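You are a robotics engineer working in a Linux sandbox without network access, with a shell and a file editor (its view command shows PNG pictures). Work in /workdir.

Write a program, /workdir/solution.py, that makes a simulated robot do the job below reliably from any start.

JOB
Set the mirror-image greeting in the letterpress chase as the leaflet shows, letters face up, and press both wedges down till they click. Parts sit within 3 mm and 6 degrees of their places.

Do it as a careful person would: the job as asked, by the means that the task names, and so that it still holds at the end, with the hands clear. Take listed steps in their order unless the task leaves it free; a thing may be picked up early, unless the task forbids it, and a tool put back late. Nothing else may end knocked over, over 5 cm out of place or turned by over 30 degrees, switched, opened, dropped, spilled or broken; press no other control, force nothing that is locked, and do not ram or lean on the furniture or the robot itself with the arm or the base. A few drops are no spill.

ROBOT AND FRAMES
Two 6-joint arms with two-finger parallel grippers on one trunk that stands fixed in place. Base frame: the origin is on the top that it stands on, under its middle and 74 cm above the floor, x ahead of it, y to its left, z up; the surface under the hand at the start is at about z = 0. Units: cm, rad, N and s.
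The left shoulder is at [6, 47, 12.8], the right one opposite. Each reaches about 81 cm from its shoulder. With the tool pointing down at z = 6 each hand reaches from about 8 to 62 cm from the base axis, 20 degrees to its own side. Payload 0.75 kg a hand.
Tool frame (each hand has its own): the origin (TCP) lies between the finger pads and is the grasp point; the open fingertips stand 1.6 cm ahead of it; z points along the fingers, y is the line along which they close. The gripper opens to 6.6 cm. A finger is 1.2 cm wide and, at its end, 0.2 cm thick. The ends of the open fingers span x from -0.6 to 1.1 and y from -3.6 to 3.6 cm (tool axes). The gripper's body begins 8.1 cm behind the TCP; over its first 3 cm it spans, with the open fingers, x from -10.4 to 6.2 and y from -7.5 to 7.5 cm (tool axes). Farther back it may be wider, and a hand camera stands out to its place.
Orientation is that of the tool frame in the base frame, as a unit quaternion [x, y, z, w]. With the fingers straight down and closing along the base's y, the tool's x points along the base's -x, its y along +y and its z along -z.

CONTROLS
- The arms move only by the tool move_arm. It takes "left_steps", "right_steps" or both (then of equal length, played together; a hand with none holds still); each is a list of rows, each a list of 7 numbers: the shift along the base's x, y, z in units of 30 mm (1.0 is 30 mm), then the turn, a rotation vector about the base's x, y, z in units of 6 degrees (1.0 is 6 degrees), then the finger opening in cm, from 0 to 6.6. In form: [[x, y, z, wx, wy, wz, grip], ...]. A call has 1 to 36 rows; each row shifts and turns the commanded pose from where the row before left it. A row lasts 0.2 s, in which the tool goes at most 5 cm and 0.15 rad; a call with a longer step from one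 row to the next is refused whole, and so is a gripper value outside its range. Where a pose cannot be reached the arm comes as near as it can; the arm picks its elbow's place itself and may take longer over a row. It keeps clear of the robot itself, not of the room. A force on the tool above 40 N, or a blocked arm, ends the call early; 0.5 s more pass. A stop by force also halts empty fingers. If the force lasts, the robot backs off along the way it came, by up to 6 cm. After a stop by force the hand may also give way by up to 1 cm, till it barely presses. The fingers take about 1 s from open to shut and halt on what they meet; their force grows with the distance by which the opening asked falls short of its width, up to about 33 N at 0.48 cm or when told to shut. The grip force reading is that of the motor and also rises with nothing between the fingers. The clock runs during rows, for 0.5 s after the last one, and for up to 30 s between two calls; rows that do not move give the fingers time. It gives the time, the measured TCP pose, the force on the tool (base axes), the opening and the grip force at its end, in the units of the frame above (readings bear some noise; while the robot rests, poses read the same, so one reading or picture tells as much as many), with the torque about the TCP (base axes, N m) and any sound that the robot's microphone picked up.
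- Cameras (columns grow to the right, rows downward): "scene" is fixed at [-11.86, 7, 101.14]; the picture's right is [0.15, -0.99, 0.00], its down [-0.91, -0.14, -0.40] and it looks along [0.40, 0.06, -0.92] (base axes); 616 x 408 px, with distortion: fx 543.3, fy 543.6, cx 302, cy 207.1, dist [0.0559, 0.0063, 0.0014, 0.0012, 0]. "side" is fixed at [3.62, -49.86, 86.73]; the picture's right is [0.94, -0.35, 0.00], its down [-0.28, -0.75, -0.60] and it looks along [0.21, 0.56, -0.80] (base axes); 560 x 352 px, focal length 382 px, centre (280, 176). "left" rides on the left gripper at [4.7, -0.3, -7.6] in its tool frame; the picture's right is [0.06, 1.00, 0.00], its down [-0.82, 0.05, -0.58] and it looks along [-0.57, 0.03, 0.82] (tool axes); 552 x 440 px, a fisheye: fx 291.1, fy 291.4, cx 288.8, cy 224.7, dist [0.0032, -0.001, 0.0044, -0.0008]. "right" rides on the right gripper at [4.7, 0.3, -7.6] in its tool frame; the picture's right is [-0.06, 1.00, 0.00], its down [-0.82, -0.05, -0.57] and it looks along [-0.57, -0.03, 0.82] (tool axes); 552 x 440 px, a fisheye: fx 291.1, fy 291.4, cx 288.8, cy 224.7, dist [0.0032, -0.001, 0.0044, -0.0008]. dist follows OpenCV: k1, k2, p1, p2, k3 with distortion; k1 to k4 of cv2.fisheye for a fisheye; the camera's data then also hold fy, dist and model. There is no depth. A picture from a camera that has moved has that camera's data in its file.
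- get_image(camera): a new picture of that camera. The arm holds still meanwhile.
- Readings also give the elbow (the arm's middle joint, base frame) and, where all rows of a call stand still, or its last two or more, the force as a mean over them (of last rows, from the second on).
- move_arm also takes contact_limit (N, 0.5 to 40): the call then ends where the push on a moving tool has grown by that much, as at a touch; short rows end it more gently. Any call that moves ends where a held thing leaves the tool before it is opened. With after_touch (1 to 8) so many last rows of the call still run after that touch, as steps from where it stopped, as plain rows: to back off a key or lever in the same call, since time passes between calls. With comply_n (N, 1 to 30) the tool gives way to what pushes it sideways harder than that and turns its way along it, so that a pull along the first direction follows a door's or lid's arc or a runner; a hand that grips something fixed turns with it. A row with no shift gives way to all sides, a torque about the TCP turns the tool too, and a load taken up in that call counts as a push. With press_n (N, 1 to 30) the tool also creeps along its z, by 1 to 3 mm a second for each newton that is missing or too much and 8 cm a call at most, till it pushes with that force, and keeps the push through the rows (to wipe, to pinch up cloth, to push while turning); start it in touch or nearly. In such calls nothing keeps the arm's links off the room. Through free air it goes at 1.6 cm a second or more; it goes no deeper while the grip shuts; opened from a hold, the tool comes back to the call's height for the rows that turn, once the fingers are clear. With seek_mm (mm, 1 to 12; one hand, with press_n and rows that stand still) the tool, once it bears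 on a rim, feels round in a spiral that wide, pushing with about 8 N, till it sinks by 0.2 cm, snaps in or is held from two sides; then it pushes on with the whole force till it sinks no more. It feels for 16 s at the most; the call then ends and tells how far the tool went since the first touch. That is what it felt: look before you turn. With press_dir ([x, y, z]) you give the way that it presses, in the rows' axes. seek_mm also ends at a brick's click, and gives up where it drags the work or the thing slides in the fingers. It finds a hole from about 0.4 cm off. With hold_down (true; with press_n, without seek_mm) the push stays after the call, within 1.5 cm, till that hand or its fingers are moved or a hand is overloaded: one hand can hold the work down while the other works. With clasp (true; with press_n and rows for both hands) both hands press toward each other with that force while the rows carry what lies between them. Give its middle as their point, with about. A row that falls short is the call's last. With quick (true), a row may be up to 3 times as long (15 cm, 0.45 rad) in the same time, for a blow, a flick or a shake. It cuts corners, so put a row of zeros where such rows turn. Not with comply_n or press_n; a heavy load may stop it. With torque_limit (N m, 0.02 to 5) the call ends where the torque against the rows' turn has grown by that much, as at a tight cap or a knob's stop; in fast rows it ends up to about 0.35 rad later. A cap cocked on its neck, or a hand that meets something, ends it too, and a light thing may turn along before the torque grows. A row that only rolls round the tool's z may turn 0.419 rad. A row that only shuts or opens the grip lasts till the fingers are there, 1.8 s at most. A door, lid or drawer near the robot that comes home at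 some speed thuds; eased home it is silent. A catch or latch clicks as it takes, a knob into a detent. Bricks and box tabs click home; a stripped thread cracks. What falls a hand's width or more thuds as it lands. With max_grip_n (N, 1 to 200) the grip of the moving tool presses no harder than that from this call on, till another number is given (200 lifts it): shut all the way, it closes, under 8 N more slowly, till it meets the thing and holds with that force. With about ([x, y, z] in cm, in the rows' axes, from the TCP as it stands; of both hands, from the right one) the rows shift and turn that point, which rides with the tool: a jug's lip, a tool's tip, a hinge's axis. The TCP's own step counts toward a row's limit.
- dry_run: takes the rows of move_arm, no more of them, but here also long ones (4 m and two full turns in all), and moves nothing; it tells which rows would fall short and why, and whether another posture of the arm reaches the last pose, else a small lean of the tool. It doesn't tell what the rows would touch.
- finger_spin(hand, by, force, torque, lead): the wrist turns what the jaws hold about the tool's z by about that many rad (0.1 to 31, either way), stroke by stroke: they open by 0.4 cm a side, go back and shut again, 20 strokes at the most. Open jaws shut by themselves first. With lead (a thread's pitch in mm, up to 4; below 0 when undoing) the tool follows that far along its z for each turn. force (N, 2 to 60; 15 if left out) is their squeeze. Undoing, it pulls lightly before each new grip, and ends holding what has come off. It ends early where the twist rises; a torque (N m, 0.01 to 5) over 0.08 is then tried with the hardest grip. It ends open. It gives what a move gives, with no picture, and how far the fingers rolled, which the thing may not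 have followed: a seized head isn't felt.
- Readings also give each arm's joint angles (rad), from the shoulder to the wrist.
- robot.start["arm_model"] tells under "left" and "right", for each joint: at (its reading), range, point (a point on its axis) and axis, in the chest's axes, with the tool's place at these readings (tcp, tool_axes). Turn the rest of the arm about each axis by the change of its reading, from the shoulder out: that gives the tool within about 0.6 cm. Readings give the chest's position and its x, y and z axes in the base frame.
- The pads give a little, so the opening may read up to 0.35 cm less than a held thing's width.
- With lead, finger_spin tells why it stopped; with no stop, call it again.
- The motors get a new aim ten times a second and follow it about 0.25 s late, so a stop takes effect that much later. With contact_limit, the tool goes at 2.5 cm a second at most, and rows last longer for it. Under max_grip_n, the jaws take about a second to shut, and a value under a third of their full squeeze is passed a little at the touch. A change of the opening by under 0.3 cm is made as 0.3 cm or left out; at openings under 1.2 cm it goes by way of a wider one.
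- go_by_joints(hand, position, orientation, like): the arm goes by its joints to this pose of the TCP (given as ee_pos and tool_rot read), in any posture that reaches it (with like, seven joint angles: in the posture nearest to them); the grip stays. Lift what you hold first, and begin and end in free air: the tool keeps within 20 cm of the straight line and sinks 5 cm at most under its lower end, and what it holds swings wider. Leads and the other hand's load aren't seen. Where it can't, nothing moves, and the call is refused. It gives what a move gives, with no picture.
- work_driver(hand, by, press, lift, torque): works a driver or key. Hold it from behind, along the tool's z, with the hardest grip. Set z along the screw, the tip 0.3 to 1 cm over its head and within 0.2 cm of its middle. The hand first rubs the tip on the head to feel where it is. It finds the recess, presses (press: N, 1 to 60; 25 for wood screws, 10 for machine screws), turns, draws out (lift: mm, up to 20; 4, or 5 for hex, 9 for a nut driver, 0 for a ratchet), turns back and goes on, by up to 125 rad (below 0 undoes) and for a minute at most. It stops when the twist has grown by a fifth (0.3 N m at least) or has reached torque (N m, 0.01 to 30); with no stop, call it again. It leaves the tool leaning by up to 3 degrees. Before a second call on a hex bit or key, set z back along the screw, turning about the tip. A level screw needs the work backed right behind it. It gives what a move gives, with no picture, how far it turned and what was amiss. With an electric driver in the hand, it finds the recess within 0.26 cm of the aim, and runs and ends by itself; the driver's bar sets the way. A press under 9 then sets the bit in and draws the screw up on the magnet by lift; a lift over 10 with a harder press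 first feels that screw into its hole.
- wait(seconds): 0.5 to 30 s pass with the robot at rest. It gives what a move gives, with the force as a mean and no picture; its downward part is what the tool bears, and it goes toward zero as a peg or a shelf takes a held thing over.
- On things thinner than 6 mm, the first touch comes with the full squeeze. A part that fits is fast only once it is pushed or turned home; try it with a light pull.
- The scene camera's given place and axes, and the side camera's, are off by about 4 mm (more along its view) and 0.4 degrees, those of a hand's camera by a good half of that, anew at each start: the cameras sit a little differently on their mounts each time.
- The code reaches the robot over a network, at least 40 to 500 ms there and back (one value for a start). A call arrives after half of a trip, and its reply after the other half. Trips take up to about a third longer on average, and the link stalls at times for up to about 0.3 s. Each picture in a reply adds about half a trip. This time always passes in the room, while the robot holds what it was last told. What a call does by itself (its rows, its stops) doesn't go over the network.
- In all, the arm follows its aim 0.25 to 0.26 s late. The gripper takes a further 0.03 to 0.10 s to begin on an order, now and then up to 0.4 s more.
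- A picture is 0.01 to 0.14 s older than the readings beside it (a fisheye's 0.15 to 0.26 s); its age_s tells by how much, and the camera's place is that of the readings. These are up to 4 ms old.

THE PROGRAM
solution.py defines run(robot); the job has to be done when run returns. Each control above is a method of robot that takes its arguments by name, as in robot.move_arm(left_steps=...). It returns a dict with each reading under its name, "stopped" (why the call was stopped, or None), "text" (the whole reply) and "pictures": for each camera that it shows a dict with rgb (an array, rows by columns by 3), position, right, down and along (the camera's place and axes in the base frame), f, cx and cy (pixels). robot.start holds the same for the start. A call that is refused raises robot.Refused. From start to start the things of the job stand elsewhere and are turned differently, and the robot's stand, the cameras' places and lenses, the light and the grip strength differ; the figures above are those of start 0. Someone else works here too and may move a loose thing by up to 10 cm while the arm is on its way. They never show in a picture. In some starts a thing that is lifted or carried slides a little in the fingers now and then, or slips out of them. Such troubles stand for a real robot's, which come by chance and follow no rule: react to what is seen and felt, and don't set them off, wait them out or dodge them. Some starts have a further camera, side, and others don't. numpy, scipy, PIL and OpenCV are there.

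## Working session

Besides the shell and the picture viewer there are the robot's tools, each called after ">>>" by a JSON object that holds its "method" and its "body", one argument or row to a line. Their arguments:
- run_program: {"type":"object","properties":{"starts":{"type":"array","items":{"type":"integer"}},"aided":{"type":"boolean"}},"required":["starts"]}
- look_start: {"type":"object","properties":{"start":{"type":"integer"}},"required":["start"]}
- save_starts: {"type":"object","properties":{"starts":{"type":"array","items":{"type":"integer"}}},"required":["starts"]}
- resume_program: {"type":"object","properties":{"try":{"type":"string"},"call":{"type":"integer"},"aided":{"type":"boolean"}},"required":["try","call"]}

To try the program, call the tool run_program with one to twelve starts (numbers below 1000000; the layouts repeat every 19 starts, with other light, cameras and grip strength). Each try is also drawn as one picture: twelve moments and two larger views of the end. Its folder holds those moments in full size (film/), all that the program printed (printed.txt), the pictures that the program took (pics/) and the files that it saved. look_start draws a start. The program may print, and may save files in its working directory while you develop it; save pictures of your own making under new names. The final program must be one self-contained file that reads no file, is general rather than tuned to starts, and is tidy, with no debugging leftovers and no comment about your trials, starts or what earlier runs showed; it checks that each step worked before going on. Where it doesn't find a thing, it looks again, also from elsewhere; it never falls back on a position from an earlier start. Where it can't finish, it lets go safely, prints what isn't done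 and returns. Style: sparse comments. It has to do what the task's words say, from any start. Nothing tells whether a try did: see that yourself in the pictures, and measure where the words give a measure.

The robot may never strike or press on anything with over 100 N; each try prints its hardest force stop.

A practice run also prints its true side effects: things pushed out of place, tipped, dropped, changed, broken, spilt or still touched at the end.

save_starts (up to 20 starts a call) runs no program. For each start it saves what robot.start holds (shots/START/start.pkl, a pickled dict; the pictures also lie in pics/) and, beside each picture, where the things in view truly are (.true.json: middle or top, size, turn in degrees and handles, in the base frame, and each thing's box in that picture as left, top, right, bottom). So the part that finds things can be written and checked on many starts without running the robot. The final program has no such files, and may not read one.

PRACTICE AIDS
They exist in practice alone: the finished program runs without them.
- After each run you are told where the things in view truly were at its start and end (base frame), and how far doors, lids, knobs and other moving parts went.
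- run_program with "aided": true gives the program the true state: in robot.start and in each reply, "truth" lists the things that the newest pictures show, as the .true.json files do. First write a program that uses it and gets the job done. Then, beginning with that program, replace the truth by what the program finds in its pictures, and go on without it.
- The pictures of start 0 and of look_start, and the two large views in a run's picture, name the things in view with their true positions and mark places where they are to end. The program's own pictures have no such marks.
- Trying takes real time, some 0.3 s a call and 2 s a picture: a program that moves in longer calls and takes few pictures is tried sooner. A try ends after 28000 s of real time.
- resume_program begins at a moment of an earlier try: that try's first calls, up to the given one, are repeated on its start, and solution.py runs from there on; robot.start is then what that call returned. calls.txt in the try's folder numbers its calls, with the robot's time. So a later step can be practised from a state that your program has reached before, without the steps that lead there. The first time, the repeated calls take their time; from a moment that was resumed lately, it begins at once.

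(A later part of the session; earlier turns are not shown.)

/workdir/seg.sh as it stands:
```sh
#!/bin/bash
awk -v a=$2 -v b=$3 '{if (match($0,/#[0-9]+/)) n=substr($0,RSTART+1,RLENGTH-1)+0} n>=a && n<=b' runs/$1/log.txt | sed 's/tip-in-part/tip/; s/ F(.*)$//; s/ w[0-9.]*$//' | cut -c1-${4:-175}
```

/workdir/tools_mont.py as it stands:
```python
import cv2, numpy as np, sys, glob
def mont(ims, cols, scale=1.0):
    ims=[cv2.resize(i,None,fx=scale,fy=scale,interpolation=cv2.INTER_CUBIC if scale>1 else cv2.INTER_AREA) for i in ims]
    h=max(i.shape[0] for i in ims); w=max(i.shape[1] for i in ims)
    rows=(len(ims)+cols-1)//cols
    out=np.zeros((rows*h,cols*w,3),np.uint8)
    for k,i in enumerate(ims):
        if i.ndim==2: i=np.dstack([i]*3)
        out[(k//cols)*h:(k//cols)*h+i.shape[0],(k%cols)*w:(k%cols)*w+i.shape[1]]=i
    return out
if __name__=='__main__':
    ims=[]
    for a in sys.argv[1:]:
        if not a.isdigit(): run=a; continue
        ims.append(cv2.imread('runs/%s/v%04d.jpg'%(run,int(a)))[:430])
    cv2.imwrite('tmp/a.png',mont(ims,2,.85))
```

>>> {"method": "run_program", "body": {
  "starts": [6,8,10,11,13,14,15,16,18,19,21,22],
  "aided": true
}}

```text
start 6: the program ran to its end; ended at 2523 s after 1637 calls; force stops 0; side effects: none; picture: runs/011_start6/film.png
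truly, at the start (base frame, cm): letterpress chase middle [18.2, 11.0, 1.0], turned 178.0 degrees; type letter k block middle [20.2, 23.1, 1.2], turned -81.0 degrees; type letter n block middle [33.8, 10.2, 1.2], turned 103.0 degrees; type letter a block middle [35.3, 35.4, 1.2], turned 10.0 degrees; type letter h block middle [46.3, 9.5, 1.2], turned 136.0 degrees; type letter t block middle [33.3, 15.2, 1.2], turned 115.0 degrees; heart ornament middle [25.8, 35.5, 1.2], turned 54.0 degrees; type letter u block middle [17.7, -5.3, 1.2], turned -118.0 degrees; type letter o block middle [47.9, 22.5, 1.2], turned 22.0 degrees; type letter y block middle [48.2, 40.1, 1.2], turned 49.0 degrees; flower ornament middle [6.2, 23.3, 1.2], turned -88.0 degrees; long spacing bar middle [35.9, -11.9, 0.8], turned -87.0 degrees; long spacing bar middle [40.2, 1.5, 0.8], turned 84.0 degrees; short spacing bar middle [41.7, -13.4, 0.8], turned -65.0 degrees; long locking wedge middle [30.7, -20.4, 1.1], turned 75.0 degrees; short locking wedge middle [43.8, -29.7, 1.1], turned -82.0 degrees
truly, at the end (base frame, cm): letterpress chase middle [18.2, 10.7, 1.0], turned 178.0 degrees; type letter k block middle [24.9, 6.2, 2.0], turned 178.0 degrees; type letter n block middle [22.3, 6.2, 2.0], turned 178.0 degrees; type letter a block middle [19.9, 6.3, 2.0], turned 178.0 degrees; type letter h block middle [17.4, 6.4, 2.0], turned -2.0 degrees; type letter t block middle [15.1, 6.6, 2.0], turned 178.0 degrees; heart ornament middle [15.0, 22.9, 1.2], turned -151.0 degrees; type letter u block middle [17.7, -5.3, 1.2], turned -118.0 degrees; type letter o block middle [47.9, 22.5, 1.2], turned 22.0 degrees; type letter y block middle [48.2, 40.1, 1.2], turned 49.0 degrees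; flower ornament middle [6.2, 23.3, 1.2], turned -88.0 degrees; long spacing bar middle [35.9, -11.9, 0.8], turned -87.0 degrees; long spacing bar middle [20.1, 8.7, 1.6], turned 178.0 degrees; short spacing bar middle [41.7, -13.4, 0.8], turned -65.0 degrees; long locking wedge middle [30.7, -20.4, 1.1], turned 75.0 degrees; short locking wedge middle [43.8, -29.7, 1.1], turned -82.0 degrees
Stopped: too many steps went wrong
Not done: the heart is not in its place; the U is not in its place; the O is not in its place; the Y is not in its place; the flower is not in its place; the second long bar is not in its place; the short bar is not in its place; the long wedge is not in its place; the short wedge is not in its place; the long wedge has not clicked; the short wedge has not clicked
calls 1637 sim 2523 real 1942 cpu 299

start 8: the program ran to its end; ended at 702 s after 534 calls; force stops 0; side effects: none; picture: runs/011_start8/film.png
truly, at the start (base frame, cm): letterpress chase middle [19.1, 2.9, 1.0], turned -176.0 degrees; type letter k block middle [45.8, 35.0, 1.2], turned -45.0 degrees; type letter n block middle [28.9, 21.7, 1.2], turned -33.0 degrees; type letter a block middle [23.2, 22.9, 1.2], turned -57.0 degrees; type letter h block middle [38.8, 31.4, 1.2], turned -116.0 degrees; type letter t block middle [30.6, 15.3, 1.2], turned -58.0 degrees; heart ornament middle [42.6, -0.1, 1.2], turned -38.0 degrees; type letter u block middle [28.1, 27.7, 1.2], turned 86.0 degrees; type letter o block middle [30.4, -16.3, 1.2], turned 41.0 degrees; type letter y block middle [43.4, 6.6, 1.2], turned 112.0 degrees; flower ornament middle [24.2, 34.7, 1.2], turned -9.0 degrees; long spacing bar middle [35.7, -23.4, 0.8], turned 87.0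 degrees; long spacing bar middle [35.6, -8.9, 0.8], turned -177.0 degrees; short spacing bar middle [46.9, -13.9, 0.8], turned -92.0 degrees; long locking wedge middle [18.4, -26.7, 1.1], turned -109.0 degrees; short locking wedge middle [40.0, -24.6, 1.1], turned 13.0 degrees
truly, at the end (base frame, cm): letterpress chase middle [19.1, 2.9, 1.0], turned -176.0 degrees; type letter k block middle [26.2, -1.0, 2.0], turned -176.0 degrees; type letter n block middle [23.6, -1.2, 2.0], turned -176.0 degrees; type letter a block middle [21.2, -1.3, 2.0], turned -176.0 degrees; type letter h block middle [18.8, -1.5, 2.0], turned -176.0 degrees; type letter t block middle [16.5, -1.7, 2.0], turned -176.0 degrees; heart ornament middle [25.9, 3.6, 2.0], turned -176.0 degrees; type letter u block middle [23.4, 3.4, 2.0], turned -176.0 degrees; type letter o block middle [21.2, 3.3, 2.0], turned 4.0 degrees; type letter y block middle [19.0, 3.1, 2.0], turned -176.0 degrees; flower ornament middle [16.5, 2.9, 2.0], turned 4.0 degrees; long spacing bar middle [21.0, 5.6, 1.6], turned -176.0 degrees; long spacing bar middle [21.4, 1.0, 1.6], turned -176.0 degrees; short spacing bar middle [14.4, 1.3, 1.6], turned 94.0 degrees; long locking wedge middle [20.8, 7.7, 1.9], turned 4.0 degrees; short locking wedge middle [12.3, 1.2, 1.9], turned 4.0 degrees
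Done: the form is set and both wedges have clicked.
calls 534 sim 702 real 650 cpu 57

start 10: the program ran to its end; ended at 784 s after 550 calls; force stops 0; side effects: none; picture: runs/011_start10/film.png
truly, at the start (base frame, cm): letterpress chase middle [37.8, 4.4, 1.0], turned -121.0 degrees; type letter k block middle [23.7, 27.9, 1.2], turned 172.0 degrees; type letter n block middle [26.4, 35.2, 1.2], turned -103.0 degrees; type letter a block middle [31.3, 21.2, 1.2], turned -36.0 degrees; type letter h block middle [42.2, 31.6, 1.2], turned -70.0 degrees; type letter t block middle [12.2, 8.3, 1.2], turned -41.0 degrees; heart ornament middle [34.6, 34.3, 1.2], turned 53.0 degrees; type letter u block middle [46.8, 20.5, 1.2], turned 73.0 degrees; type letter o block middle [41.7, 38.4, 1.2], turned 36.0 degrees; type letter y block middle [37.8, 23.1, 1.2], turned 116.0 degrees; flower ornament middle [19.6, 3.0, 1.2], turned -14.0 degrees; long spacing bar middle [25.1, -25.3, 0.8], turned 7.0 degrees; long spacing bar middle [46.5, -15.9, 0.8], turned -87.0 degrees; short spacing bar middle [19.4, -8.6, 0.8], turned -122.0 degrees; long locking wedge middle [35.0, -14.4, 1.1], turned 27.0 degrees; short locking wedge middle [17.4, -18.0, 1.1], turned 97.0 degrees
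truly, at the end (base frame, cm): letterpress chase middle [37.8, 4.4, 1.0], turned -121.0 degrees; type letter k block middle [45.1, 8.0, 2.0], turned -121.0 degrees; type letter n block middle [43.8, 5.8, 2.0], turned -121.0 degrees; type letter a block middle [42.5, 3.7, 2.0], turned -121.0 degrees; type letter h block middle [41.2, 1.6, 2.0], turned -121.0 degrees; type letter t block middle [40.0, -0.4, 2.0], turned -121.0 degrees; heart ornament middle [41.1, 10.4, 2.0], turned -122.0 degrees; type letter u block middle [39.8, 8.3, 2.0], turned -122.0 degrees; type letter o block middle [38.7, 6.4, 2.0], turned 58.0 degrees; type letter y block middle [37.6, 4.5, 2.0], turned -122.0 degrees; flower ornament middle [36.2, 2.3, 2.0], turned 58.0 degrees; long spacing bar middle [36.7, 7.5, 1.6], turned 58.0 degrees; long spacing bar middle [40.6, 5.1, 1.6], turned -122.0 degrees; short spacing bar middle [36.4, -0.4, 1.6], turned -31.0 degrees; long locking wedge middle [34.9, 8.6, 1.9], turned 59.0 degrees; short locking wedge middle [35.2, -2.2, 1.9], turned 59.0 degrees
Done: the form is set and both wedges have clicked.
calls 550 sim 784 real 688 cpu 60

start 11: the program ran to its end; ended at 186 s after 104 calls; force stops 0; side effects: none; picture: runs/011_start11/film.png
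truly, at the start (base frame, cm): letterpress chase middle [40.1, -3.3, 1.0], turned -97.0 degrees; type letter k block middle [19.3, 29.1, 1.2], turned -170.0 degrees; type letter n block middle [32.5, 15.3, 1.2], turned -1.0 degrees; type letter a block middle [32.2, 24.7, 1.2], turned -167.0 degrees; type letter h block middle [50.2, 34.2, 1.2], turned -40.0 degrees; type letter t block middle [46.5, 28.8, 1.2], turned 73.0 degrees; heart ornament middle [20.6, 7.8, 1.2], turned -174.0 degrees; type letter u block middle [38.9, 25.5, 1.2], turned -36.0 degrees; type letter o block middle [19.7, 14.6, 1.2], turned 120.0 degrees; type letter y block middle [27.4, 15.6, 1.2], turned -15.0 degrees; flower ornament middle [39.6, 37.3, 1.2], turned 155.0 degrees; long spacing bar middle [21.0, -1.8, 0.8], turned 130.0 degrees; long spacing bar middle [23.8, -26.3, 0.8], turned -27.0 degrees; short spacing bar middle [33.8, -25.5, 0.8], turned -74.0 degrees; long locking wedge middle [24.0, -15.8, 1.1], turned 18.0 degrees; short locking wedge middle [53.7, -30.3, 1.1], turned 13.0 degrees
truly, at the end (base frame, cm): letterpress chase middle [40.1, -3.3, 1.0], turned -97.0 degrees; type letter k block middle [19.3, 29.1, 1.2], turned -170.0 degrees; type letter n block middle [32.5, 15.3, 1.2], turned -1.0 degrees; type letter a block middle [32.2, 24.7, 1.2], turned -167.0 degrees; type letter h block middle [50.2, 34.2, 1.2], turned -40.0 degrees; type letter t block middle [46.5, 28.8, 1.2], turned 73.0 degrees; heart ornament middle [20.6, 7.8, 1.2], turned -174.0 degrees; type letter u block middle [38.9, 25.5, 1.2], turned -36.0 degrees; type letter o block middle [19.7, 14.6, 1.2], turned 120.0 degrees; type letter y block middle [27.4, 15.6, 1.2], turned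 -15.0 degrees; flower ornament middle [39.6, 37.3, 1.2], turned 155.0 degrees; long spacing bar middle [21.0, -1.8, 0.8], turned 130.0 degrees; long spacing bar middle [23.8, -26.3, 0.8], turned -27.0 degrees; short spacing bar middle [33.8, -25.5, 0.8], turned -74.0 degrees; long locking wedge middle [24.0, -15.8, 1.1], turned 18.0 degrees; short locking wedge middle [53.7, -30.3, 1.1], turned 13.0 degrees
Stopped: could not find: second long bar
Not done: the K is not in its place; the N is not in its place; the A is not in its place; the H is not in its place; the T is not in its place; the first long bar is not in its place; the heart is not in its place; the U is not in its place; the O is not in its place; the Y is not in its place; the flower is not in its place; the second long bar is not in its place; the short bar is not in its place; the long wedge is not in its place; the short wedge is not in its place; the long wedge has not clicked; the short wedge has not clicked
calls 104 sim 186 real 161 cpu 17

start 13: the program ran to its end; ended at 918 s after 661 calls; force stops 0; side effects: none; picture: runs/011_start13/film.png
truly, at the start (base frame, cm): letterpress chase middle [31.9, 0.0, 1.0], turned -90.0 degrees; type letter k block middle [16.7, 1.3, 1.2], turned 134.0 degrees; type letter n block middle [29.3, 19.7, 1.2], turned -32.0 degrees; type letter a block middle [29.3, 29.2, 1.2], turned 150.0 degrees; type letter h block middle [48.2, -3.3, 1.2], turned 39.0 degrees; type letter t block middle [10.8, 24.5, 1.2], turned 60.0 degrees; heart ornament middle [54.4, 24.0, 1.2], turned -74.0 degrees; type letter u block middle [47.7, 5.7, 1.2], turned 0.0 degrees; type letter o block middle [48.4, 25.0, 1.2], turned 167.0 degrees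; type letter y block middle [19.1, 16.0, 1.2], turned -177.0 degrees; flower ornament middle [43.3, 17.9, 1.2], turned -38.0 degrees; long spacing bar middle [9.6, -11.1, 0.8], turned 112.0 degrees; long spacing bar middle [43.4, -23.1, 0.8], turned 128.0 degrees; short spacing bar middle [42.9, 5.0, 0.8], turned -94.0 degrees; long locking wedge middle [47.4, -9.8, 1.1], turned -54.0 degrees; short locking wedge middle [35.8, -23.1, 1.1], turned 175.0 degrees
truly, at the end (base frame, cm): letterpress chase middle [31.9, 0.0, 1.0], turned -90.0 degrees; type letter k block middle [36.3, 6.9, 2.0], turned -90.0 degrees; type letter n block middle [36.3, 4.3, 2.0], turned -90.0 degrees; type letter a block middle [36.3, 1.8, 2.0], turned -90.0 degrees; type letter h block middle [36.3, -0.6, 2.0], turned -90.0 degrees; type letter t block middle [36.3, -2.9, 2.0], turned -90.0 degrees; heart ornament middle [31.7, 6.9, 2.0], turned -90.0 degrees; type letter u block middle [31.7, 4.4, 2.0], turned -90.0 degrees; type letter o block middle [31.7, 2.2, 2.0], turned 90.0 degrees; type letter y block middle [31.7, 0.0, 2.0], turned -90.0 degrees; flower ornament middle [31.7, -2.5, 2.0], turned -90.0 degrees; long spacing bar middle [29.4, 2.1, 1.6], turned 90.0 degrees; long spacing bar middle [34.0, 2.1, 1.6], turned -90.0 degrees; short spacing bar middle [33.2, -4.9, 1.6], turned 0.0 degrees; long locking wedge middle [27.3, 2.1, 1.9], turned 91.0 degrees; short locking wedge middle [33.1, -7.0, 1.9], turned -90.0 degrees
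Done: the form is set and both wedges have clicked.
calls 661 sim 918 real 823 cpu 83

start 14: the program ran to its end; ended at 1039 s after 788 calls; force stops 0; side effects: none; picture: runs/011_start14/film.png
truly, at the start (base frame, cm): letterpress chase middle [30.2, 0.4, 1.0], turned -89.0 degrees; type letter k block middle [22.9, 26.6, 1.2], turned -103.0 degrees; type letter n block middle [10.0, 2.0, 1.2], turned -102.0 degrees; type letter a block middle [29.0, 37.7, 1.2], turned -55.0 degrees; type letter h block middle [32.1, 14.0, 1.2], turned -33.0 degrees; type letter t block middle [32.2, 22.6, 1.2], turned -96.0 degrees; heart ornament middle [28.7, 30.0, 1.2], turned 97.0 degrees; type letter u block middle [48.7, 24.2, 1.2], turned 131.0 degrees; type letter o block middle [43.0, -3.7, 1.2], turned 174.0 degrees; type letter y block middle [48.1, 12.7, 1.2], turned 42.0 degrees; flower ornament middle [41.4, 16.5, 1.2], turned 110.0 degrees; long spacing bar middle [29.9, -24.2, 0.8], turned -57.0 degrees; long spacing bar middle [43.9, -22.4, 0.8], turned 69.0 degrees; short spacing bar middle [45.0, -13.3, 0.8], turned -175.0 degrees; long locking wedge middle [11.9, -15.4, 1.1], turned -157.0 degrees; short locking wedge middle [46.4, 2.1, 1.1], turned 155.0 degrees
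truly, at the end (base frame, cm): letterpress chase middle [30.2, 0.4, 1.0], turned -89.0 degrees; type letter k block middle [34.5, 7.3, 2.0], turned -89.0 degrees; type letter n block middle [34.5, 4.7, 2.0], turned -89.0 degrees; type letter a block middle [34.6, 2.3, 2.0], turned -89.0 degrees; type letter h block middle [34.6, -0.2, 2.0], turned 91.0 degrees; type letter t block middle [34.7, -2.5, 2.0], turned -89.0 degrees; heart ornament middle [29.9, 7.2, 2.0], turned -89.0 degrees; type letter u block middle [29.9, 4.8, 2.0], turned -89.0 degrees; type letter o block middle [30.0, 2.6, 2.0], turned -89.0 degrees; type letter y block middle [30.0, 0.4, 2.0], turned -89.0 degrees; flower ornament middle [30.1, -2.1, 2.0], turned 91.0 degrees; long spacing bar middle [32.3, 2.5, 1.6], turned -89.0 degrees; long spacing bar middle [27.6, 2.4, 1.6], turned 91.0 degrees; short spacing bar middle [31.6, -4.5, 1.6], turned 2.0 degrees; long locking wedge middle [25.5, 2.3, 1.9], turned -89.0 degrees; short locking wedge middle [31.6, -6.5, 1.9], turned -88.0 degrees
Done: the form is set and both wedges have clicked.
calls 788 sim 1039 real 956 cpu 87

start 15: the program ran to its end; ended at 1015 s after 746 calls; force stops 0; side effects: none; picture: runs/011_start15/film.png
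truly, at the start (base frame, cm): letterpress chase middle [33.8, 1.7, 1.0], turned -98.0 degrees; type letter k block middle [38.3, 25.1, 1.2], turned -137.0 degrees; type letter n block middle [34.0, 42.4, 1.2], turned 124.0 degrees; type letter a block middle [47.7, 8.1, 1.2], turned -154.0 degrees; type letter h block middle [50.9, 32.2, 1.2], turned 142.0 degrees; type letter t block middle [45.7, -8.5, 1.2], turned 84.0 degrees; heart ornament middle [42.4, 31.2, 1.2], turned 123.0 degrees; type letter u block middle [37.9, 19.9, 1.2], turned -117.0 degrees; type letter o block middle [17.0, 33.1, 1.2], turned 1.0 degrees; type letter y block middle [22.0, 24.7, 1.2], turned -27.0 degrees; flower ornament middle [23.4, 16.0, 1.2], turned 64.0 degrees; long spacing bar middle [43.8, -19.5, 0.8], turned -71.0 degrees; long spacing bar middle [15.5, -27.2, 0.8], turned -156.0 degrees; short spacing bar middle [18.3, -0.8, 0.8], turned -24.0 degrees; long locking wedge middle [46.0, -1.5, 1.1], turned 78.0 degrees; short locking wedge middle [26.8, -19.0, 1.1], turned -153.0 degrees
truly, at the end (base frame, cm): letterpress chase middle [33.8, 1.7, 1.0], turned -98.0 degrees; type letter k block middle [39.1, 7.9, 2.0], turned -98.0 degrees; type letter n block middle [38.7, 5.3, 2.0], turned -98.0 degrees; type letter a block middle [38.4, 2.9, 2.0], turned -98.0 degrees; type letter h block middle [38.0, 0.5, 2.0], turned 82.0 degrees; type letter t block middle [37.7, -1.8, 2.0], turned -98.0 degrees; heart ornament middle [34.5, 8.5, 2.0], turned -98.0 degrees; type letter u block middle [34.2, 6.1, 2.0], turned -98.0 degrees; type letter o block middle [33.9, 3.9, 2.0], turned 82.0 degrees; type letter y block middle [33.6, 1.8, 2.0], turned -98.0 degrees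; flower ornament middle [33.2, -0.8, 2.0], turned -98.0 degrees; long spacing bar middle [36.1, 3.5, 1.6], turned 82.0 degrees; long spacing bar middle [31.6, 4.1, 1.6], turned 82.0 degrees; short spacing bar middle [34.3, -3.2, 1.6], turned 172.0 degrees; long locking wedge middle [29.4, 4.4, 1.9], turned -98.0 degrees; short locking wedge middle [34.0, -5.3, 1.9], turned 82.0 degrees
Done: the form is set and both wedges have clicked.
calls 746 sim 1015 real 898 cpu 80

start 16: the program ran to its end; ended at 1013 s after 610 calls; force stops 0; side effects: none; picture: runs/011_start16/film.png
truly, at the start (base frame, cm): letterpress chase middle [30.5, 4.0, 1.0], turned -164.0 degrees; type letter k block middle [20.6, 25.4, 1.2], turned 52.0 degrees; type letter n block middle [16.4, 30.3, 1.2], turned 94.0 degrees; type letter a block middle [34.7, 23.1, 1.2], turned -87.0 degrees; type letter h block middle [42.5, 25.6, 1.2], turned 20.0 degrees; type letter t block middle [26.5, 38.4, 1.2], turned -27.0 degrees; heart ornament middle [22.3, 17.4, 1.2], turned 68.0 degrees; type letter u block middle [39.2, 41.8, 1.2], turned -150.0 degrees; type letter o block middle [36.2, 34.7, 1.2], turned -93.0 degrees; type letter y block middle [35.4, 18.6, 1.2], turned 79.0 degrees; flower ornament middle [46.4, 18.3, 1.2], turned 54.0 degrees; long spacing bar middle [44.4, -1.6, 0.8], turned 90.0 degrees; long spacing bar middle [22.9, -28.3, 0.8], turned 158.0 degrees; short spacing bar middle [37.7, -22.2, 0.8], turned -13.0 degrees; long locking wedge middle [25.4, -12.1, 1.1], turned -90.0 degrees; short locking wedge middle [47.8, -22.4, 1.1], turned 173.0 degrees
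truly, at the end (base frame, cm): letterpress chase middle [30.7, 3.7, 1.0], turned -166.0 degrees; type letter k block middle [38.4, 1.2, 2.0], turned -166.0 degrees; type letter n block middle [35.9, 0.5, 2.0], turned -166.0 degrees; type letter a block middle [33.5, -0.1, 2.0], turned -166.0 degrees; type letter h block middle [31.1, -0.7, 2.0], turned 14.0 degrees; type letter t block middle [28.9, -1.3, 2.0], turned -166.0 degrees; heart ornament middle [37.2, 5.6, 2.0], turned -165.0 degrees; type letter u block middle [34.7, 5.0, 2.0], turned -165.0 degrees; type letter o block middle [32.6, 4.4, 2.0], turned 15.0 degrees; type letter y block middle [30.5, 3.9, 2.0], turned -165.0 degrees; flower ornament middle [28.1, 3.3, 2.0], turned -165.0 degrees; long spacing bar middle [33.2, 2.2, 1.6], turned 14.0 degrees; long spacing bar middle [32.0, 6.7, 1.6], turned -166.0 degrees; short spacing bar middle [26.2, 1.5, 1.6], turned 105.0 degrees; long locking wedge middle [31.5, 8.7, 1.9], turned 14.0 degrees; short locking wedge middle [24.2, 0.8, 1.9], turned 14.0 degrees
Done: the form is set and both wedges have clicked.
calls 610 sim 1013 real 887 cpu 66

start 18: the program ran to its end; ended at 915 s after 609 calls; force stops 0; side effects: none; picture: runs/011_start18/film.png
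truly, at the start (base frame, cm): letterpress chase middle [21.9, 0.0, 1.0], turned -90.0 degrees; type letter k block middle [12.3, -16.7, 1.2], turned 84.0 degrees; type letter n block middle [37.7, -0.7, 1.2], turned -168.0 degrees; type letter a block middle [34.9, 29.3, 1.2], turned -97.0 degrees; type letter h block middle [16.2, 35.9, 1.2], turned 23.0 degrees; type letter t block middle [36.0, 15.7, 1.2], turned -99.0 degrees; heart ornament middle [8.7, 6.5, 1.2], turned 138.0 degrees; type letter u block middle [29.7, 20.0, 1.2], turned 15.0 degrees; type letter o block middle [16.8, 14.5, 1.2], turned 142.0 degrees; type letter y block middle [24.8, 30.3, 1.2], turned 16.0 degrees; flower ornament middle [8.4, -3.5, 1.2], turned 121.0 degrees; long spacing bar middle [23.0, -30.9, 0.8], turned -3.0 degrees; long spacing bar middle [37.3, -21.3, 0.8], turned 97.0 degrees; short spacing bar middle [20.3, -14.4, 0.8], turned -33.0 degrees; long locking wedge middle [20.9, -21.9, 1.1], turned -25.0 degrees; short locking wedge middle [35.6, -6.8, 1.1], turned 90.0 degrees
truly, at the end (base frame, cm): letterpress chase middle [21.9, 0.0, 1.0], turned -90.0 degrees; type letter k block middle [26.3, 6.8, 2.0], turned -90.0 degrees; type letter n block middle [26.3, 4.2, 2.0], turned -90.0 degrees; type letter a block middle [26.3, 1.8, 2.0], turned -90.0 degrees; type letter h block middle [26.3, -0.7, 2.0], turned -90.0 degrees; type letter t block middle [26.3, -3.0, 2.0], turned -90.0 degrees; heart ornament middle [21.7, 6.8, 2.0], turned -90.0 degrees; type letter u block middle [21.7, 4.3, 2.0], turned -90.0 degrees; type letter o block middle [21.7, 2.2, 2.0], turned 90.0 degrees; type letter y block middle [21.7, -0.1, 2.0], turned -90.0 degrees;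 flower ornament middle [21.7, -2.6, 2.0], turned -90.0 degrees; long spacing bar middle [19.4, 2.1, 1.6], turned -90.0 degrees; long spacing bar middle [24.0, 2.1, 1.6], turned 90.0 degrees; short spacing bar middle [23.2, -4.8, 1.6], turned -180.0 degrees; long locking wedge middle [17.2, 2.0, 1.9], turned -90.0 degrees; short locking wedge middle [23.1, -7.0, 1.9], turned -90.0 degrees
Done: the form is set and both wedges have clicked.
calls 609 sim 915 real 817 cpu 69

start 19: the program ran to its end; ended at 926 s after 517 calls; force stops 0; side effects: none; picture: runs/011_start19/film.png
truly, at the start (base frame, cm): letterpress chase middle [33.0, -1.2, 1.0], turned -95.0 degrees; type letter k block middle [42.8, 28.1, 1.2], turned -162.0 degrees; type letter n block middle [50.6, 30.7, 1.2], turned 90.0 degrees; type letter a block middle [19.4, 37.4, 1.2], turned -25.0 degrees; type letter h block middle [17.7, 12.8, 1.2], turned -48.0 degrees; type letter t block middle [36.7, 16.2, 1.2], turned -40.0 degrees; heart ornament middle [12.7, 19.9, 1.2], turned 39.0 degrees; type letter u block middle [13.1, 25.7, 1.2], turned -13.0 degrees; type letter o block middle [28.6, 22.3, 1.2], turned -144.0 degrees; type letter y block middle [46.7, 7.7, 1.2], turned -7.0 degrees; flower ornament middle [45.7, -11.1, 1.2], turned -171.0 degrees; long spacing bar middle [9.6, -20.2, 0.8], turned -107.0 degrees; long spacing bar middle [38.3, -20.3, 0.8], turned -137.0 degrees; short spacing bar middle [37.1, -27.7, 0.8], turned -177.0 degrees; long locking wedge middle [26.7, -16.8, 1.1], turned 20.0 degrees; short locking wedge middle [17.0, 2.3, 1.1], turned -48.0 degrees
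truly, at the end (base frame, cm): letterpress chase middle [33.1, -1.1, 1.0], turned -95.0 degrees; type letter k block middle [38.0, 5.3, 2.0], turned -95.0 degrees; type letter n block middle [37.8, 2.7, 2.0], turned -95.0 degrees; type letter a block middle [37.6, 0.3, 2.0], turned -95.0 degrees; type letter h block middle [37.4, -2.2, 2.0], turned 85.0 degrees; type letter t block middle [37.2, -4.5, 2.0], turned -95.0 degrees; heart ornament middle [33.4, 5.7, 2.0], turned -94.0 degrees; type letter u block middle [33.2, 3.2, 2.0], turned -95.0 degrees; type letter o block middle [33.1, 1.0, 2.0], turned 85.0 degrees; type letter y block middle [32.9, -1.2, 2.0], turned -95.0 degrees; flower ornament middle [32.7, -3.7, 2.0], turned -94.0 degrees; long spacing bar middle [35.3, 0.8, 1.6], turned 85.0 degrees; long spacing bar middle [30.7, 1.1, 1.6], turned -94.0 degrees; short spacing bar middle [34.0, -6.1, 1.6], turned 175.0 degrees; long locking wedge middle [28.6, 1.2, 1.9], turned 85.0 degrees; short locking wedge middle [33.8, -8.2, 1.9], turned -95.0 degrees
Done: the form is set and both wedges have clicked.
calls 517 sim 926 real 777 cpu 65

start 21: the program ran to its end; ended at 834 s after 549 calls; force stops 1, the hardest at 40 N; side effects: none; picture: runs/011_start21/film.png
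truly, at the start (base frame, cm): letterpress chase middle [29.1, -0.7, 1.0], turned 29.0 degrees; type letter k block middle [41.8, 20.7, 1.2], turned -123.0 degrees; type letter n block middle [34.4, 19.3, 1.2], turned -169.0 degrees; type letter a block middle [22.3, 14.9, 1.2], turned 72.0 degrees; type letter h block middle [41.2, 13.9, 1.2], turned 74.0 degrees; type letter t block middle [29.3, 15.2, 1.2], turned 58.0 degrees; heart ornament middle [23.0, 28.7, 1.2], turned 153.0 degrees; type letter u block middle [11.6, 30.1, 1.2], turned 90.0 degrees; type letter o block middle [34.7, 34.0, 1.2], turned 88.0 degrees; type letter y block middle [45.0, -1.9, 1.2], turned 144.0 degrees; flower ornament middle [41.1, 31.4, 1.2], turned 77.0 degrees; long spacing bar middle [29.6, -31.4, 0.8], turned -7.0 degrees; long spacing bar middle [44.7, -16.5, 0.8], turned 88.0 degrees; short spacing bar middle [60.0, -25.6, 0.8], turned 28.0 degrees; long locking wedge middle [33.5, -18.4, 1.1], turned -93.0 degrees; short locking wedge middle [22.6, -23.4, 1.1], turned 105.0 degrees
truly, at the end (base frame, cm): letterpress chase middle [29.1, -0.6, 1.0], turned 29.0 degrees; type letter k block middle [21.0, -0.1, 2.0], turned 29.0 degrees; type letter n block middle [23.3, 1.2, 2.0], turned 29.0 degrees; type letter a block middle [25.4, 2.4, 2.0], turned 29.0 degrees; type letter h block middle [27.6, 3.6, 2.0], turned 29.0 degrees; type letter t block middle [29.6, 4.7, 2.0], turned 29.0 degrees; heart ornament middle [23.2, -4.1, 2.0], turned 29.0 degrees; type letter u block middle [25.4, -2.9, 2.0], turned 29.0 degrees; type letter o block middle [27.3, -1.9, 2.0], turned -151.0 degrees; type letter y block middle [29.2, -0.8, 2.0], turned 29.0 degrees; flower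 ornament middle [31.4, 0.4, 2.0], turned -151.0 degrees; long spacing bar middle [28.5, -3.8, 1.6], turned 29.0 degrees; long spacing bar middle [26.2, 0.2, 1.6], turned 29.0 degrees; short spacing bar middle [32.8, 2.8, 1.6], turned 119.0 degrees; long locking wedge middle [29.5, -5.7, 1.9], turned -151.0 degrees; short locking wedge middle [34.6, 3.8, 1.9], turned 29.0 degrees
Done: the form is set and both wedges have clicked.
calls 549 sim 834 real 710 cpu 63

start 22: the program ran to its end; ended at 726 s after 521 calls; force stops 0; side effects: none; picture: runs/011_start22/film.png
truly, at the start (base frame, cm): letterpress chase middle [28.6, 5.8, 1.0], turned -155.0 degrees; type letter k block middle [47.2, 36.1, 1.2], turned 117.0 degrees; type letter n block middle [46.6, -3.9, 1.2], turned -120.0 degrees; type letter a block middle [13.2, 14.9, 1.2], turned -14.0 degrees; type letter h block middle [45.8, 30.7, 1.2], turned 105.0 degrees; type letter t block middle [19.7, 34.8, 1.2], turned -150.0 degrees; heart ornament middle [26.0, 29.6, 1.2], turned -158.0 degrees; type letter u block middle [34.2, 20.4, 1.2], turned 110.0 degrees; type letter o block middle [19.2, -13.9, 1.2], turned 3.0 degrees; type letter y block middle [41.6, 22.7, 1.2], turned 141.0 degrees; flower ornament middle [17.5, 21.3, 1.2], turned 76.0 degrees; long spacing bar middle [33.5, -22.7, 0.8], turned -4.0 degrees; long spacing bar middle [51.1, -31.0, 0.8], turned -2.0 degrees; short spacing bar middle [42.3, -12.1, 0.8], turned 176.0 degrees; long locking wedge middle [15.4, -23.3, 1.1], turned 104.0 degrees; short locking wedge middle [27.3, -30.1, 1.1], turned 158.0 degrees
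truly, at the end (base frame, cm): letterpress chase middle [28.6, 5.8, 1.0], turned -155.0 degrees; type letter k block middle [36.7, 4.8, 2.0], turned -155.0 degrees; type letter n block middle [34.3, 3.7, 2.0], turned -155.0 degrees; type letter a block middle [32.1, 2.6, 2.0], turned -155.0 degrees; type letter h block middle [29.8, 1.5, 2.0], turned -155.0 degrees; type letter t block middle [27.7, 0.6, 2.0], turned -155.0 degrees; heart ornament middle [34.7, 8.9, 2.0], turned -155.0 degrees; type letter u block middle [32.5, 7.9, 2.0], turned -155.0 degrees; type letter o block middle [30.5, 6.9, 2.0], turned -155.0 degrees; type letter y block middle [28.5, 6.0, 2.0], turned -155.0 degrees; flower ornament middle [26.2, 4.9, 2.0], turned -155.0 degrees; long spacing bar middle [31.4, 4.8, 1.6], turned -155.0 degrees; long spacing bar middle [29.4, 9.0, 1.6], turned 25.0 degrees; short spacing bar middle [24.7, 2.7, 1.6], turned -65.0 degrees; long locking wedge middle [28.5, 10.9, 1.9], turned -156.0 degrees; short locking wedge middle [22.8, 1.8, 1.9], turned -156.0 degrees
Done: the form is set and both wedges have clicked.
calls 521 sim 726 real 653 cpu 52
```

```bash
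cd /workdir && python sumlog.py 011 | cut -c1-900
```

```text
011_start10 OVERVIEW@2 | K@38 pl i | N@62 pl i | A@85 pl i | H@110 pl i | T@134 pr i | b1@157 pr i | he@184 sh pl i | U@216 pl PUT_DOWN@227 pl i | O@256 pl i | Y@282 pl i | fl@305 pl i | b2@329 pr i | b3@354 sh pl i | w1@389 pr i | w2@411 pr i ABANDON@474 PUT_DOWN@474 sh pr i sh | PRESS SNAP | PRESS SNAP ?
011_start11 OVERVIEW@2 OVERVIEW@36 OVERVIEW@43 OVERVIEW@87 OVERVIEW@99 BAD K est(-22.65 -29.21 -0.80) y-72.3 t0.0 true(-22.77 -29.00 -0.80) y-73 t0 BAD N est(-13.19 -14.36 -0.80) y96.5 t0.0 true(-13.28 -14.22 -0.80) y96 t0 BAD A est(-25.00 -15.79 -0.80) y-69.6 t0.0 true(-24.99 -15.66 -0.80) y-70 t0 BAD H est(-39.21 0.70 -0.80) y58.1 t0.0 true(-39.11 1.04 -0.80) y57 t0 BAD T est(-35.66 -2.21 -0.80) y170.1 t0.0 true(-35.61 -1.97 -0.80) y170 t0 BAD he est(-1.72 -20.58 -0.80) y-77.1 t0.0 true(-1.79 -20.52 -0.80) y-77 t0 BAD U est(-24.09 -4.71 -0.80) y61.9 t0.0 true(-24.07 -4.51 -0.80) y61 t0 BAD O est(-12.96 -22.39 -0.80) y37.0 t0.0 true(-13.09 -22.24 -0.80) y37 t0 BAD Y est(-17.11 -14.80 -0.80) y81.9 t0.0 true(-17.20 -14.72 -0.80) y82 t0 BAD fl est(-42.76 -5.57 -0.80) y72.3 t0.0 true(-42.77 -5.25 -0.80) y72 t0 BAD b1 est(26.97 -15.43 -0.80) y70.1 t0.0 true(26.93 -15.49 -0.80) y70 t0 BAD b3 
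011_start13 OVERVIEW@2 | K@40 pl i | N@65 pl i | A@87 pl i | H@108 pr u120 i u122 u124 u126 u128 ABANDON@128 PUT_DOWN@128 u130 pr i | T@158 pl i | b1@184 pr i | he@207 sh pl i | U@245 [dry] pl i ABANDON@259 PUT_DOWN@259 pl i | O@290 pl u300 i u302 u304 | Y@315 pl i | fl@336 pl i | b2@358 sh sh sh sh sh sh pr i | b3@451 sh [dry] pl i | w1@489 sh u492 CONFIRM@492 ? sh u497 CONFIRM@497 ? sh u502 CONFIRM@502 ? pr i | w2@534 sh pr i ABANDON@613 PUT_DOWN@613 pr i | PRESS SNAP | PRESS SNAP ?
011_start14 OVERVIEW@2 | K@31 pl i | N@54 pl i | A@75 pl i | H@96 pl i | T@118 pl i | b1@141 pr i | he@164 sh pl i | U@200 pl i | O@226 pr i | Y@252 pl i | fl@278 pl i | b2@300 sh sh pr i | b3@347 sh pr i | w1@383 sh u385 CONFIRM@385 ? sh pr i ABANDON@461 PUT_DOWN@461 pr i ABANDON@537 PUT_DOWN@537 pr i ABANDON@608 PUT_DOWN@608 pr i ABANDON@681 PUT_DOWN@681 sh pr i | w2@727 pl PUT_DOWN@738 pr i | PRESS SNAP | PRESS SNAP ?
011_start15 OVERVIEW@2 | K@31 pl i | N@54 pl i | A@77 [dry] pl PUT_DOWN@89 pl i | H@120 pl i | T@144 pr PUT_DOWN@155 pr i | b1@186 pr i | he@211 sh pl i | U@247 pl i | O@268 pl i | Y@290 pl i | fl@314 pl i | b2@336 sh sh pr i | b3@379 pr i | w1@401 sh pr i ABANDON@475 PUT_DOWN@475 pr i ABANDON@549 PUT_DOWN@549 pr i ABANDON@625 PUT_DOWN@625 sh u636 CONFIRM@636 ? sh pr PUT_DOWN@662 pl i | w2@694 sh pr i | PRESS SNAP | PRESS SNAP ?
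011_start16 OVERVIEW@2 OVERVIEW@29 OVERVIEW@32 | K@37 pl i | N@59 pl i | A@83 pl i | H@104 pl i | T@129 pl i | b1@151 pr i | he@180 sh pl i | U@215 sh pl u230 CONFIRM@230 ? u232 ? pl i | O@258 sh pl i | Y@291 pl i | fl@313 pl i | b2@335 pr i | b3@361 sh pr i | w1@398 sh pl i | w2@432 pr i ABANDON@495 PUT_DOWN@495 sh u507 CONFIRM@507 ? sh sh u524 CONFIRM@524 ? sh sh pr i | PRESS SNAP | PRESS SNAP ? BAD b3 est(0.06 -0.28 -0.00) y0.1 t0.0 true(0.11 -0.26 0.00) y1 t0
011_start18 OVERVIEW@2 | K@32 pr i | N@54 [dry] pl i | A@80 pl i | H@102 [dry] [dry] pl PUT_DOWN@116 pl i | T@146 pl i | b1@168 pr i | he@191 sh pl i | U@224 pl i | O@247 pl i | Y@269 pl i | fl@292 pl i | b2@316 pr i | b3@339 pr i | w1@362 sh u364 CONFIRM@364 ? sh pr i ABANDON@438 PUT_DOWN@438 pr i ABANDON@511 PUT_DOWN@511 sh sh pr i | w2@570 pr i | PRESS SNAP | PRESS SNAP ?
011_start19 OVERVIEW@2 | K@36 pl i | N@59 pl i | A@83 pl PUT_DOWN@93 pr u113 i | H@125 pl i | T@148 [dry] pl PUT_DOWN@161 pr i | b1@194 pr i | he@219 sh pl i | U@256 pl i | O@282 pl i | Y@303 pl i | fl@329 sh pr i | b2@367 sh pr i | b3@401 sh u412 CONFIRM@412 ? pr i | w1@435 sh u437 CONFIRM@437 ? sh pr i | w2@480 pr i | PRESS SNAP | PRESS SNAP ?
011_start21 OVERVIEW@2 OVERVIEW@30 OVERVIEW@35 | K@48 pl i | N@69 pl i | A@91 pl i | H@112 pl i | T@135 pl i | b1@157 pr i | he@183 sh pl i | U@216 pl i | O@238 pl i u257 | Y@261 sh pl i | fl@299 pl i | b2@323 sh sh sh sh sh sh pr [400 stopped in row 4 (right hand): the force on the tool passed its limit at 40 N (the reading] pr i | b3@427 sh pr i | w1@462 sh pr i | w2@498 sh pr i | PRESS SNAP | PRESS SNAP ?
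011_start22 OVERVIEW@2 | K@33 pl i | N@57 pr i | A@80 pl i | H@103 pl i | T@124 pl i | b1@147 pr i | he@170 sh pl i | U@205 pl i | O@226 pr i | Y@250 pl i | fl@273 pl i | b2@294 pr i | b3@320 sh pr i | w1@355 [dry] pr u361 CONFIRM@361 ? pr i | w2@387 pr i ABANDON@451 PUT_DOWN@451 sh sh pr i | PRESS SNAP | PRESS SNAP ?
011_start6 OVERVIEW@2 | K@34 pl u46 i u48 u50 u52 u54 ABANDON@54 PUT_DOWN@54 u56 pl u72 i u74 u76 u78 u80 ABANDON@80 PUT_DOWN@80 u82 pr i | N@115 pl u126 i u128 u130 u132 u134 ABANDON@134 PUT_DOWN@134 u136 pl u152 i u154 u156 u158 u160 ABANDON@160 PUT_DOWN@160 u162 pr i | A@191 pl u202 i u204 u206 u208 u210 ABANDON@210 PUT_DOWN@210 u212 pl u228 i u230 u232 u234 u236 ABANDON@236 PUT_DOWN@236 u238 pr i | H@270 pl u282 i u284 u286 u288 u290 ABANDON@290 PUT_DOWN@290 u292 pl u308 i u310 u312 u314 u316 ABANDON@316 PUT_DOWN@316 u318 pl u334 i u336 u338 u340 u342 ABANDON@342 PUT_DOWN@342 u344 pl u360 i u362 u364 u366 u368 ABANDON@368 PUT_DOWN@368 u370 pl u386 i u388 u390 u392 u394 ABANDON@394 PUT_DOWN@394 u396 sh pl u423 i u425 u427 u429 u431 ABANDON@431 PUT_DOWN@431 u433 pl u449 PUT_DOWN@449 u451 pl u467 i u469 u471 u473 u475 ABANDON@475 PUT_DOWN@475 u477 pr i | T@510 pl u521 i u523 u525 u527 u
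011_start8 OVERVIEW@2 | K@35 pl i | N@57 pl i | A@78 pl i | H@99 pl i | T@122 pl i | b1@143 pr [153 stopped in row 6 (right hand): the held thing left the tool; the commanded pose is now the] LOSE@154 ? pr i | he@179 sh pl u203 i | U@214 pl i | O@236 pr i | Y@260 pl i | fl@284 pl i | b2@306 pr i | b3@329 sh pr i | w1@366 pr i | w2@390 pr i ABANDON@453 PUT_DOWN@453 sh sh pr i | PRESS SNAP | PRESS SNAP ?
```

```bash
cd /workdir && ./seg.sh 011_start8 400 453 150 | sed 's/ tip(.*//' | head -64
```

```text
  #400 look r ch:17/0.71 w2:37/0.81
#400 t528 INSERT right w2 (6.9 1.2 0.8)
  #401 go r (12.0 1.0 6.2) miss(0.04 0.08 -0.36) (-0.2 -0.1 0.2)
  #402 look r ch:100/0.88 w2:36/0.78 w2 est(0.16 0.15 3.54) y0.2 t0.1 true(0.12 0.19 3.60) y1 t0
  #403 go r (12.0 1.0 4.3) miss(-0.06 0.08 0.08) (-0.4 -0.0 -0.3)
  #404 look r ch:98/0.86 w2:31/0.81 w2 est(0.09 0.10 2.16) y-0.2 t0.1 true(0.01 0.10 2.20) y0 t1
  #405 go r (12.0 1.0 4.3) miss(-0.05 -0.11 -0.06) (0.3 -0.1 -0.3)
  #406 go r (12.0 1.0 4.3) miss(0.11 -0.01 -0.05) (0.0 0.0 -0.1)
  #407 go r (12.0 1.0 4.3) miss(0.11 -0.02 -0.02) (0.0 0.0 -0.1)
  #408 go r (12.0 1.0 2.6) miss(0.03 -0.27 1.17) (1.0 -0.2 -0.1)
  #409 go r (11.9 1.3 2.6) miss(0.00 -0.23 1.18) (1.3 -0.2 -0.2)
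  #410 go r (12.0 0.7 2.6) miss(0.02 -0.83 1.16) (2.1 -0.2 -0.1)
  #411 go r (11.7 1.0 2.6) miss(-0.20 -0.40 1.16) (1.7 -0.3 -0.1)
  #412 go r (12.3 1.0 2.6) miss(0.40 -0.41 1.15) (1.5 -0.0 -0.0)
  #413 go r (12.0 1.0 2.6) miss(0.08 -0.42 1.15) (1.6 -0.3 0.2)
  #414 look r ch:74/0.86 fl:14/0.64 w2:35/0.74 w2 est(0.19 -0.42 1.50) y0.1 t0.9 true(0.17 -0.42 1.50) y0 t1
  #415 go r (11.7 1.4 6.2) miss(-0.01 0.21 -0.18) (-0.1 -0.0 0.2)
  #416 go r (12.0 1.0 6.2) miss(0.06 -0.13 0.18) (0.5 -0.0 0.2)
  #417 look r ch:88/0.89 w2:35/0.77 w2 est(0.17 -0.05 4.05) y-0.1 t0.5 true(0.19 -0.12 4.20) y0 t0
  #418 go r (11.9 1.0 4.3) miss(0.03 -0.09 0.32) (0.1 0.2 -0.0)
  #419 look r ch:81/0.85 w2:35/0.77 w2 est(0.19 -0.13 2.47) y-0.0 t0.2 true(0.19 -0.12 2.50) y0 t1
  #420 go r (12.0 1.0 4.3) miss(-0.06 -0.09 0.17) (0.1 0.1 -0.1)
  #421 go r (12.0 1.0 4.3) miss(-0.07 -0.01 -0.00) (-0.1 0.1 0.1)
  #422 go r (12.0 1.0 2.6) miss(-0.08 -0.23 1.16) (1.1 -0.3 -0.1)
  #423 go r (11.9 1.3 2.6) miss(-0.16 -0.29 1.15) (1.5 -0.4 -0.1)
  #424 go r (12.0 0.7 2.6) miss(-0.11 -0.78 1.14) (2.5 -0.6 0.2)
  #425 go r (11.7 1.0 2.6) miss(-0.38 -0.48 1.13) (1.9 -0.5 0.1)
  #426 go r (12.3 1.0 2.6) miss(0.22 -0.53 1.13) (1.7 -0.3 0.1)
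  #427 go r (12.0 1.0 2.6) miss(-0.07 -0.53 1.13) (2.0 -0.4 0.1)
  #428 look r ch:70/0.81 fl:14/0.64 w2:35/0.74 w2 est(0.03 -0.53 1.47) y0.3 t1.3 true(-0.03 -0.50 1.50) y0 t1
  #429 go r (11.9 1.5 6.2) miss(-0.05 0.26 -0.15) (-0.2 -0.1 0.0)
  #430 go r (11.9 1.0 6.2) miss(0.18 -0.10 0.01) (0.6 -0.0 0.2)
  #431 look r ch:95/0.77 w2:35/0.74 w2 est(0.35 -0.07 3.99) y0.2 t0.7 true(0.30 -0.02 4.00) y0 t1
  #432 go r (12.0 1.0 4.3) miss(-0.14 -0.01 -0.01) (0.2 -0.2 -0.1)
  #433 look r ch:100/0.75 w2:29/0.72 w2 est(-0.01 -0.01 2.11) y-0.2 t0.4 true(0.00 -0.00 2.10) y0 t1
  #434 go r (12.0 1.0 2.6) miss(-0.14 -0.41 1.14) (1.4 -0.4 -0.3)
  #435 go r (11.9 1.3 2.6) miss(-0.18 -0.28 1.15) (0.8 -0.3 -0.1)
  #436 go r (12.0 0.7 2.6) miss(-0.07 -0.56 1.17) (1.5 -0.4 0.2)
  #437 go r (11.7 1.0 2.6) miss(-0.34 -0.25 1.15) (1.3 -0.3 0.2)
  #438 go r (12.3 1.0 2.6) miss(0.17 -0.52 1.15) (1.1 -0.2 0.4)
  #439 go r (12.0 1.0 2.6) miss(-0.10 -0.59 1.15) (1.1 -0.3 0.1)
  #440 look r ch:69/0.78 fl:14/0.64 w2:35/0.77 w2 est(0.00 -0.56 1.48) y0.0 t1.1 true(-0.03 -0.50 1.50) y0 t0
  #441 go r (11.9 1.5 6.2) miss(-0.04 -0.00 -0.10) (-0.1 -0.1 0.1)
  #442 go r (11.9 1.0 6.2) miss(-0.05 0.01 0.06) (0.1 -0.1 -0.0)
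  #443 look r ch:104/0.80 w2:34/0.79 w2 est(0.08 -0.01 4.07) y-0.2 t0.3 true(0.11 0.09 4.10) y0 t1
  #444 go r (11.9 1.0 4.3) miss(-0.08 -0.08 0.24) (0.2 -0.0 -0.4)
  #445 look r ch:98/0.74 w2:33/0.76 w2 est(0.08 -0.00 2.33) y-0.3 t0.3 true(0.00 -0.00 2.30) y0 t1
  #446 go r (11.9 1.0 4.3) miss(-0.08 0.03 -0.07) (-0.5 -0.1 -0.1)
  #447 go r (11.9 1.0 2.5) miss(-0.08 -0.35 1.17) (1.1 -0.2 -0.1)
  #448 go r (11.9 1.3 2.5) miss(-0.11 -0.27 1.14) (1.5 -0.3 0.0)
  #449 go r (12.0 0.7 2.5) miss(-0.09 -0.85 1.12) (2.3 -0.4 0.1)
  #450 go r (11.6 1.0 2.5) miss(-0.38 -0.51 1.17) (2.3 -0.4 0.1)
  #451 go r (12.2 1.0 2.5) miss(0.19 -0.52 1.16) (1.8 -0.3 0.4)
  #452 go r (11.9 1.0 2.5) miss(-0.11 -0.53 1.16) (1.8 -0.3 0.4)
  #453 look r ch:66/0.77 fl:14/0.64 w2:35/0.74 w2 est(0.01 -0.55 1.47) y0.5 t1.2 true(-0.03 -0.50 1.50) y0 t1
#453 t589 ABANDON right
#453 t589 PUT_DOWN right w2 (21.0 -21.0 0.0)
```

```bash
cd /workdir && ./seg.sh 011_start8 329 366 150 | sed 's/ tip(.*//' | grep -v ' go '; ./seg.sh 011_start8 454 490 150 | sed 's/ tip(.*//' | grep -v ' go '; python tools_mont.py 011_start8 366 402 414 433
```

```text
  #329 look r ch:109/0.80 b2:80/1.00 fi:27/0.44 b2 est(0.06 -0.87 0.00) y0.1 t0.0 true(0.07 -0.88 0.00) y0 t0
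#329 t431 SET b3
#329 t431 SHOVE b2 up
#329 t431 PARK right
  #332 look l ch:61/0.72 H:42/0.55 b2:44/0.75 b2 est(0.06 -0.87 0.00) y0.0 t0.0 true(0.07 -0.88 0.00) y0 t0
  #340 grip 6.6 -> 6.60 f0
  #341 look l ch:115/0.79 b2:65/0.65 b2 est(0.03 -0.04 0.00) y-0.4 t0.0 true(0.03 -0.07 0.00) y0 t0
#341 t453 SET b3
  plans [(10.8, 'r', 'in'), (10.8, 'r', 'in'), (10.9, 'r', 'in')]
#341 t453 PARK left
#344 t457 PICK right b3 (0.7 0.0 2.4)lean8 yaw-0
  #346 look r b3:62/1.00
  #348 look r b3:62/0.98
  #352 grip 0.0 -> 1.50 f31
  #354 look r b3:51/1.00
#354 t471 INSERT right b3 (4.8 1.3 0.8)
  #357 look r ch:98/0.85 b3:52/1.00 b3 est(1.40 -0.25 4.70) y-0.1 t0.2 true(1.39 -0.34 4.70) y0 t0
  #359 look r ch:75/0.77 b3:51/1.00 b3 est(1.30 -0.44 2.84) y0.0 t0.2 true(1.29 -0.43 2.80) y0 t1
  #362 look r ch:51/0.73 b3:46/0.98 b3 est(1.32 0.02 0.03) y0.2 t0.8 true(1.31 -0.03 0.00) y0 t0
#362 t485 RELEASE right
  #364 grip 2.2 -> 2.18 f0
  #366 look r ch:133/0.80 b3:62/1.00 b3 est(1.30 -0.06 0.00) y-0.1 t0.0 true(1.31 -0.03 0.00) y0 t0
#366 t490 SET
  plans [(3.0, 'r', 'in'), (3.3, 'r', 'in'), (3.4, 'r', 'in')]
  #456 look r ch:19/0.74 w2:37/0.73
#458 t597 RELEASE right
  #460 grip 4.3 -> 4.29 f0
  #462 look r ch:35/0.86 w2:37/1.00
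#462 t601 SET
#462 t601 SHOVE b3 along
  #464 look r ch:76/0.80 b3:47/0.72 b3 est(1.25 -0.37 0.00) y0.0 t0.0 true(1.27 -0.73 0.00) y0 t0
  #472 grip 6.6 -> 6.60 f0
  #473 look r ch:123/0.81 b3:50/0.90 b3 est(0.05 -0.80 0.00) y1.3 t0.0 true(0.05 -0.85 0.00) y1 t0
#473 t615 SET
#473 t615 SHOVE b3 up
#473 t615 PARK right
  #477 look l ch:128/0.85 b3:60/0.68 b3 est(0.06 -0.80 0.00) y0.9 t0.0 true(0.05 -0.85 0.00) y1 t0
  #485 grip 6.6 -> 6.60 f0
  #486 look l ch:180/0.88 b3:61/0.64 b3 est(0.05 -0.06 0.00) y0.6 t0.0 true(0.01 -0.04 0.00) y1 t0
#486 t636 SET
  plans [(2.0, 'r', 'in'), (3.8, 'r', 'in'), (8.0, 'r', 'in')]
#486 t636 PARK left
#490 t641 PICK right w2 (0.0 -0.0 3.0)lean16 yaw180
```

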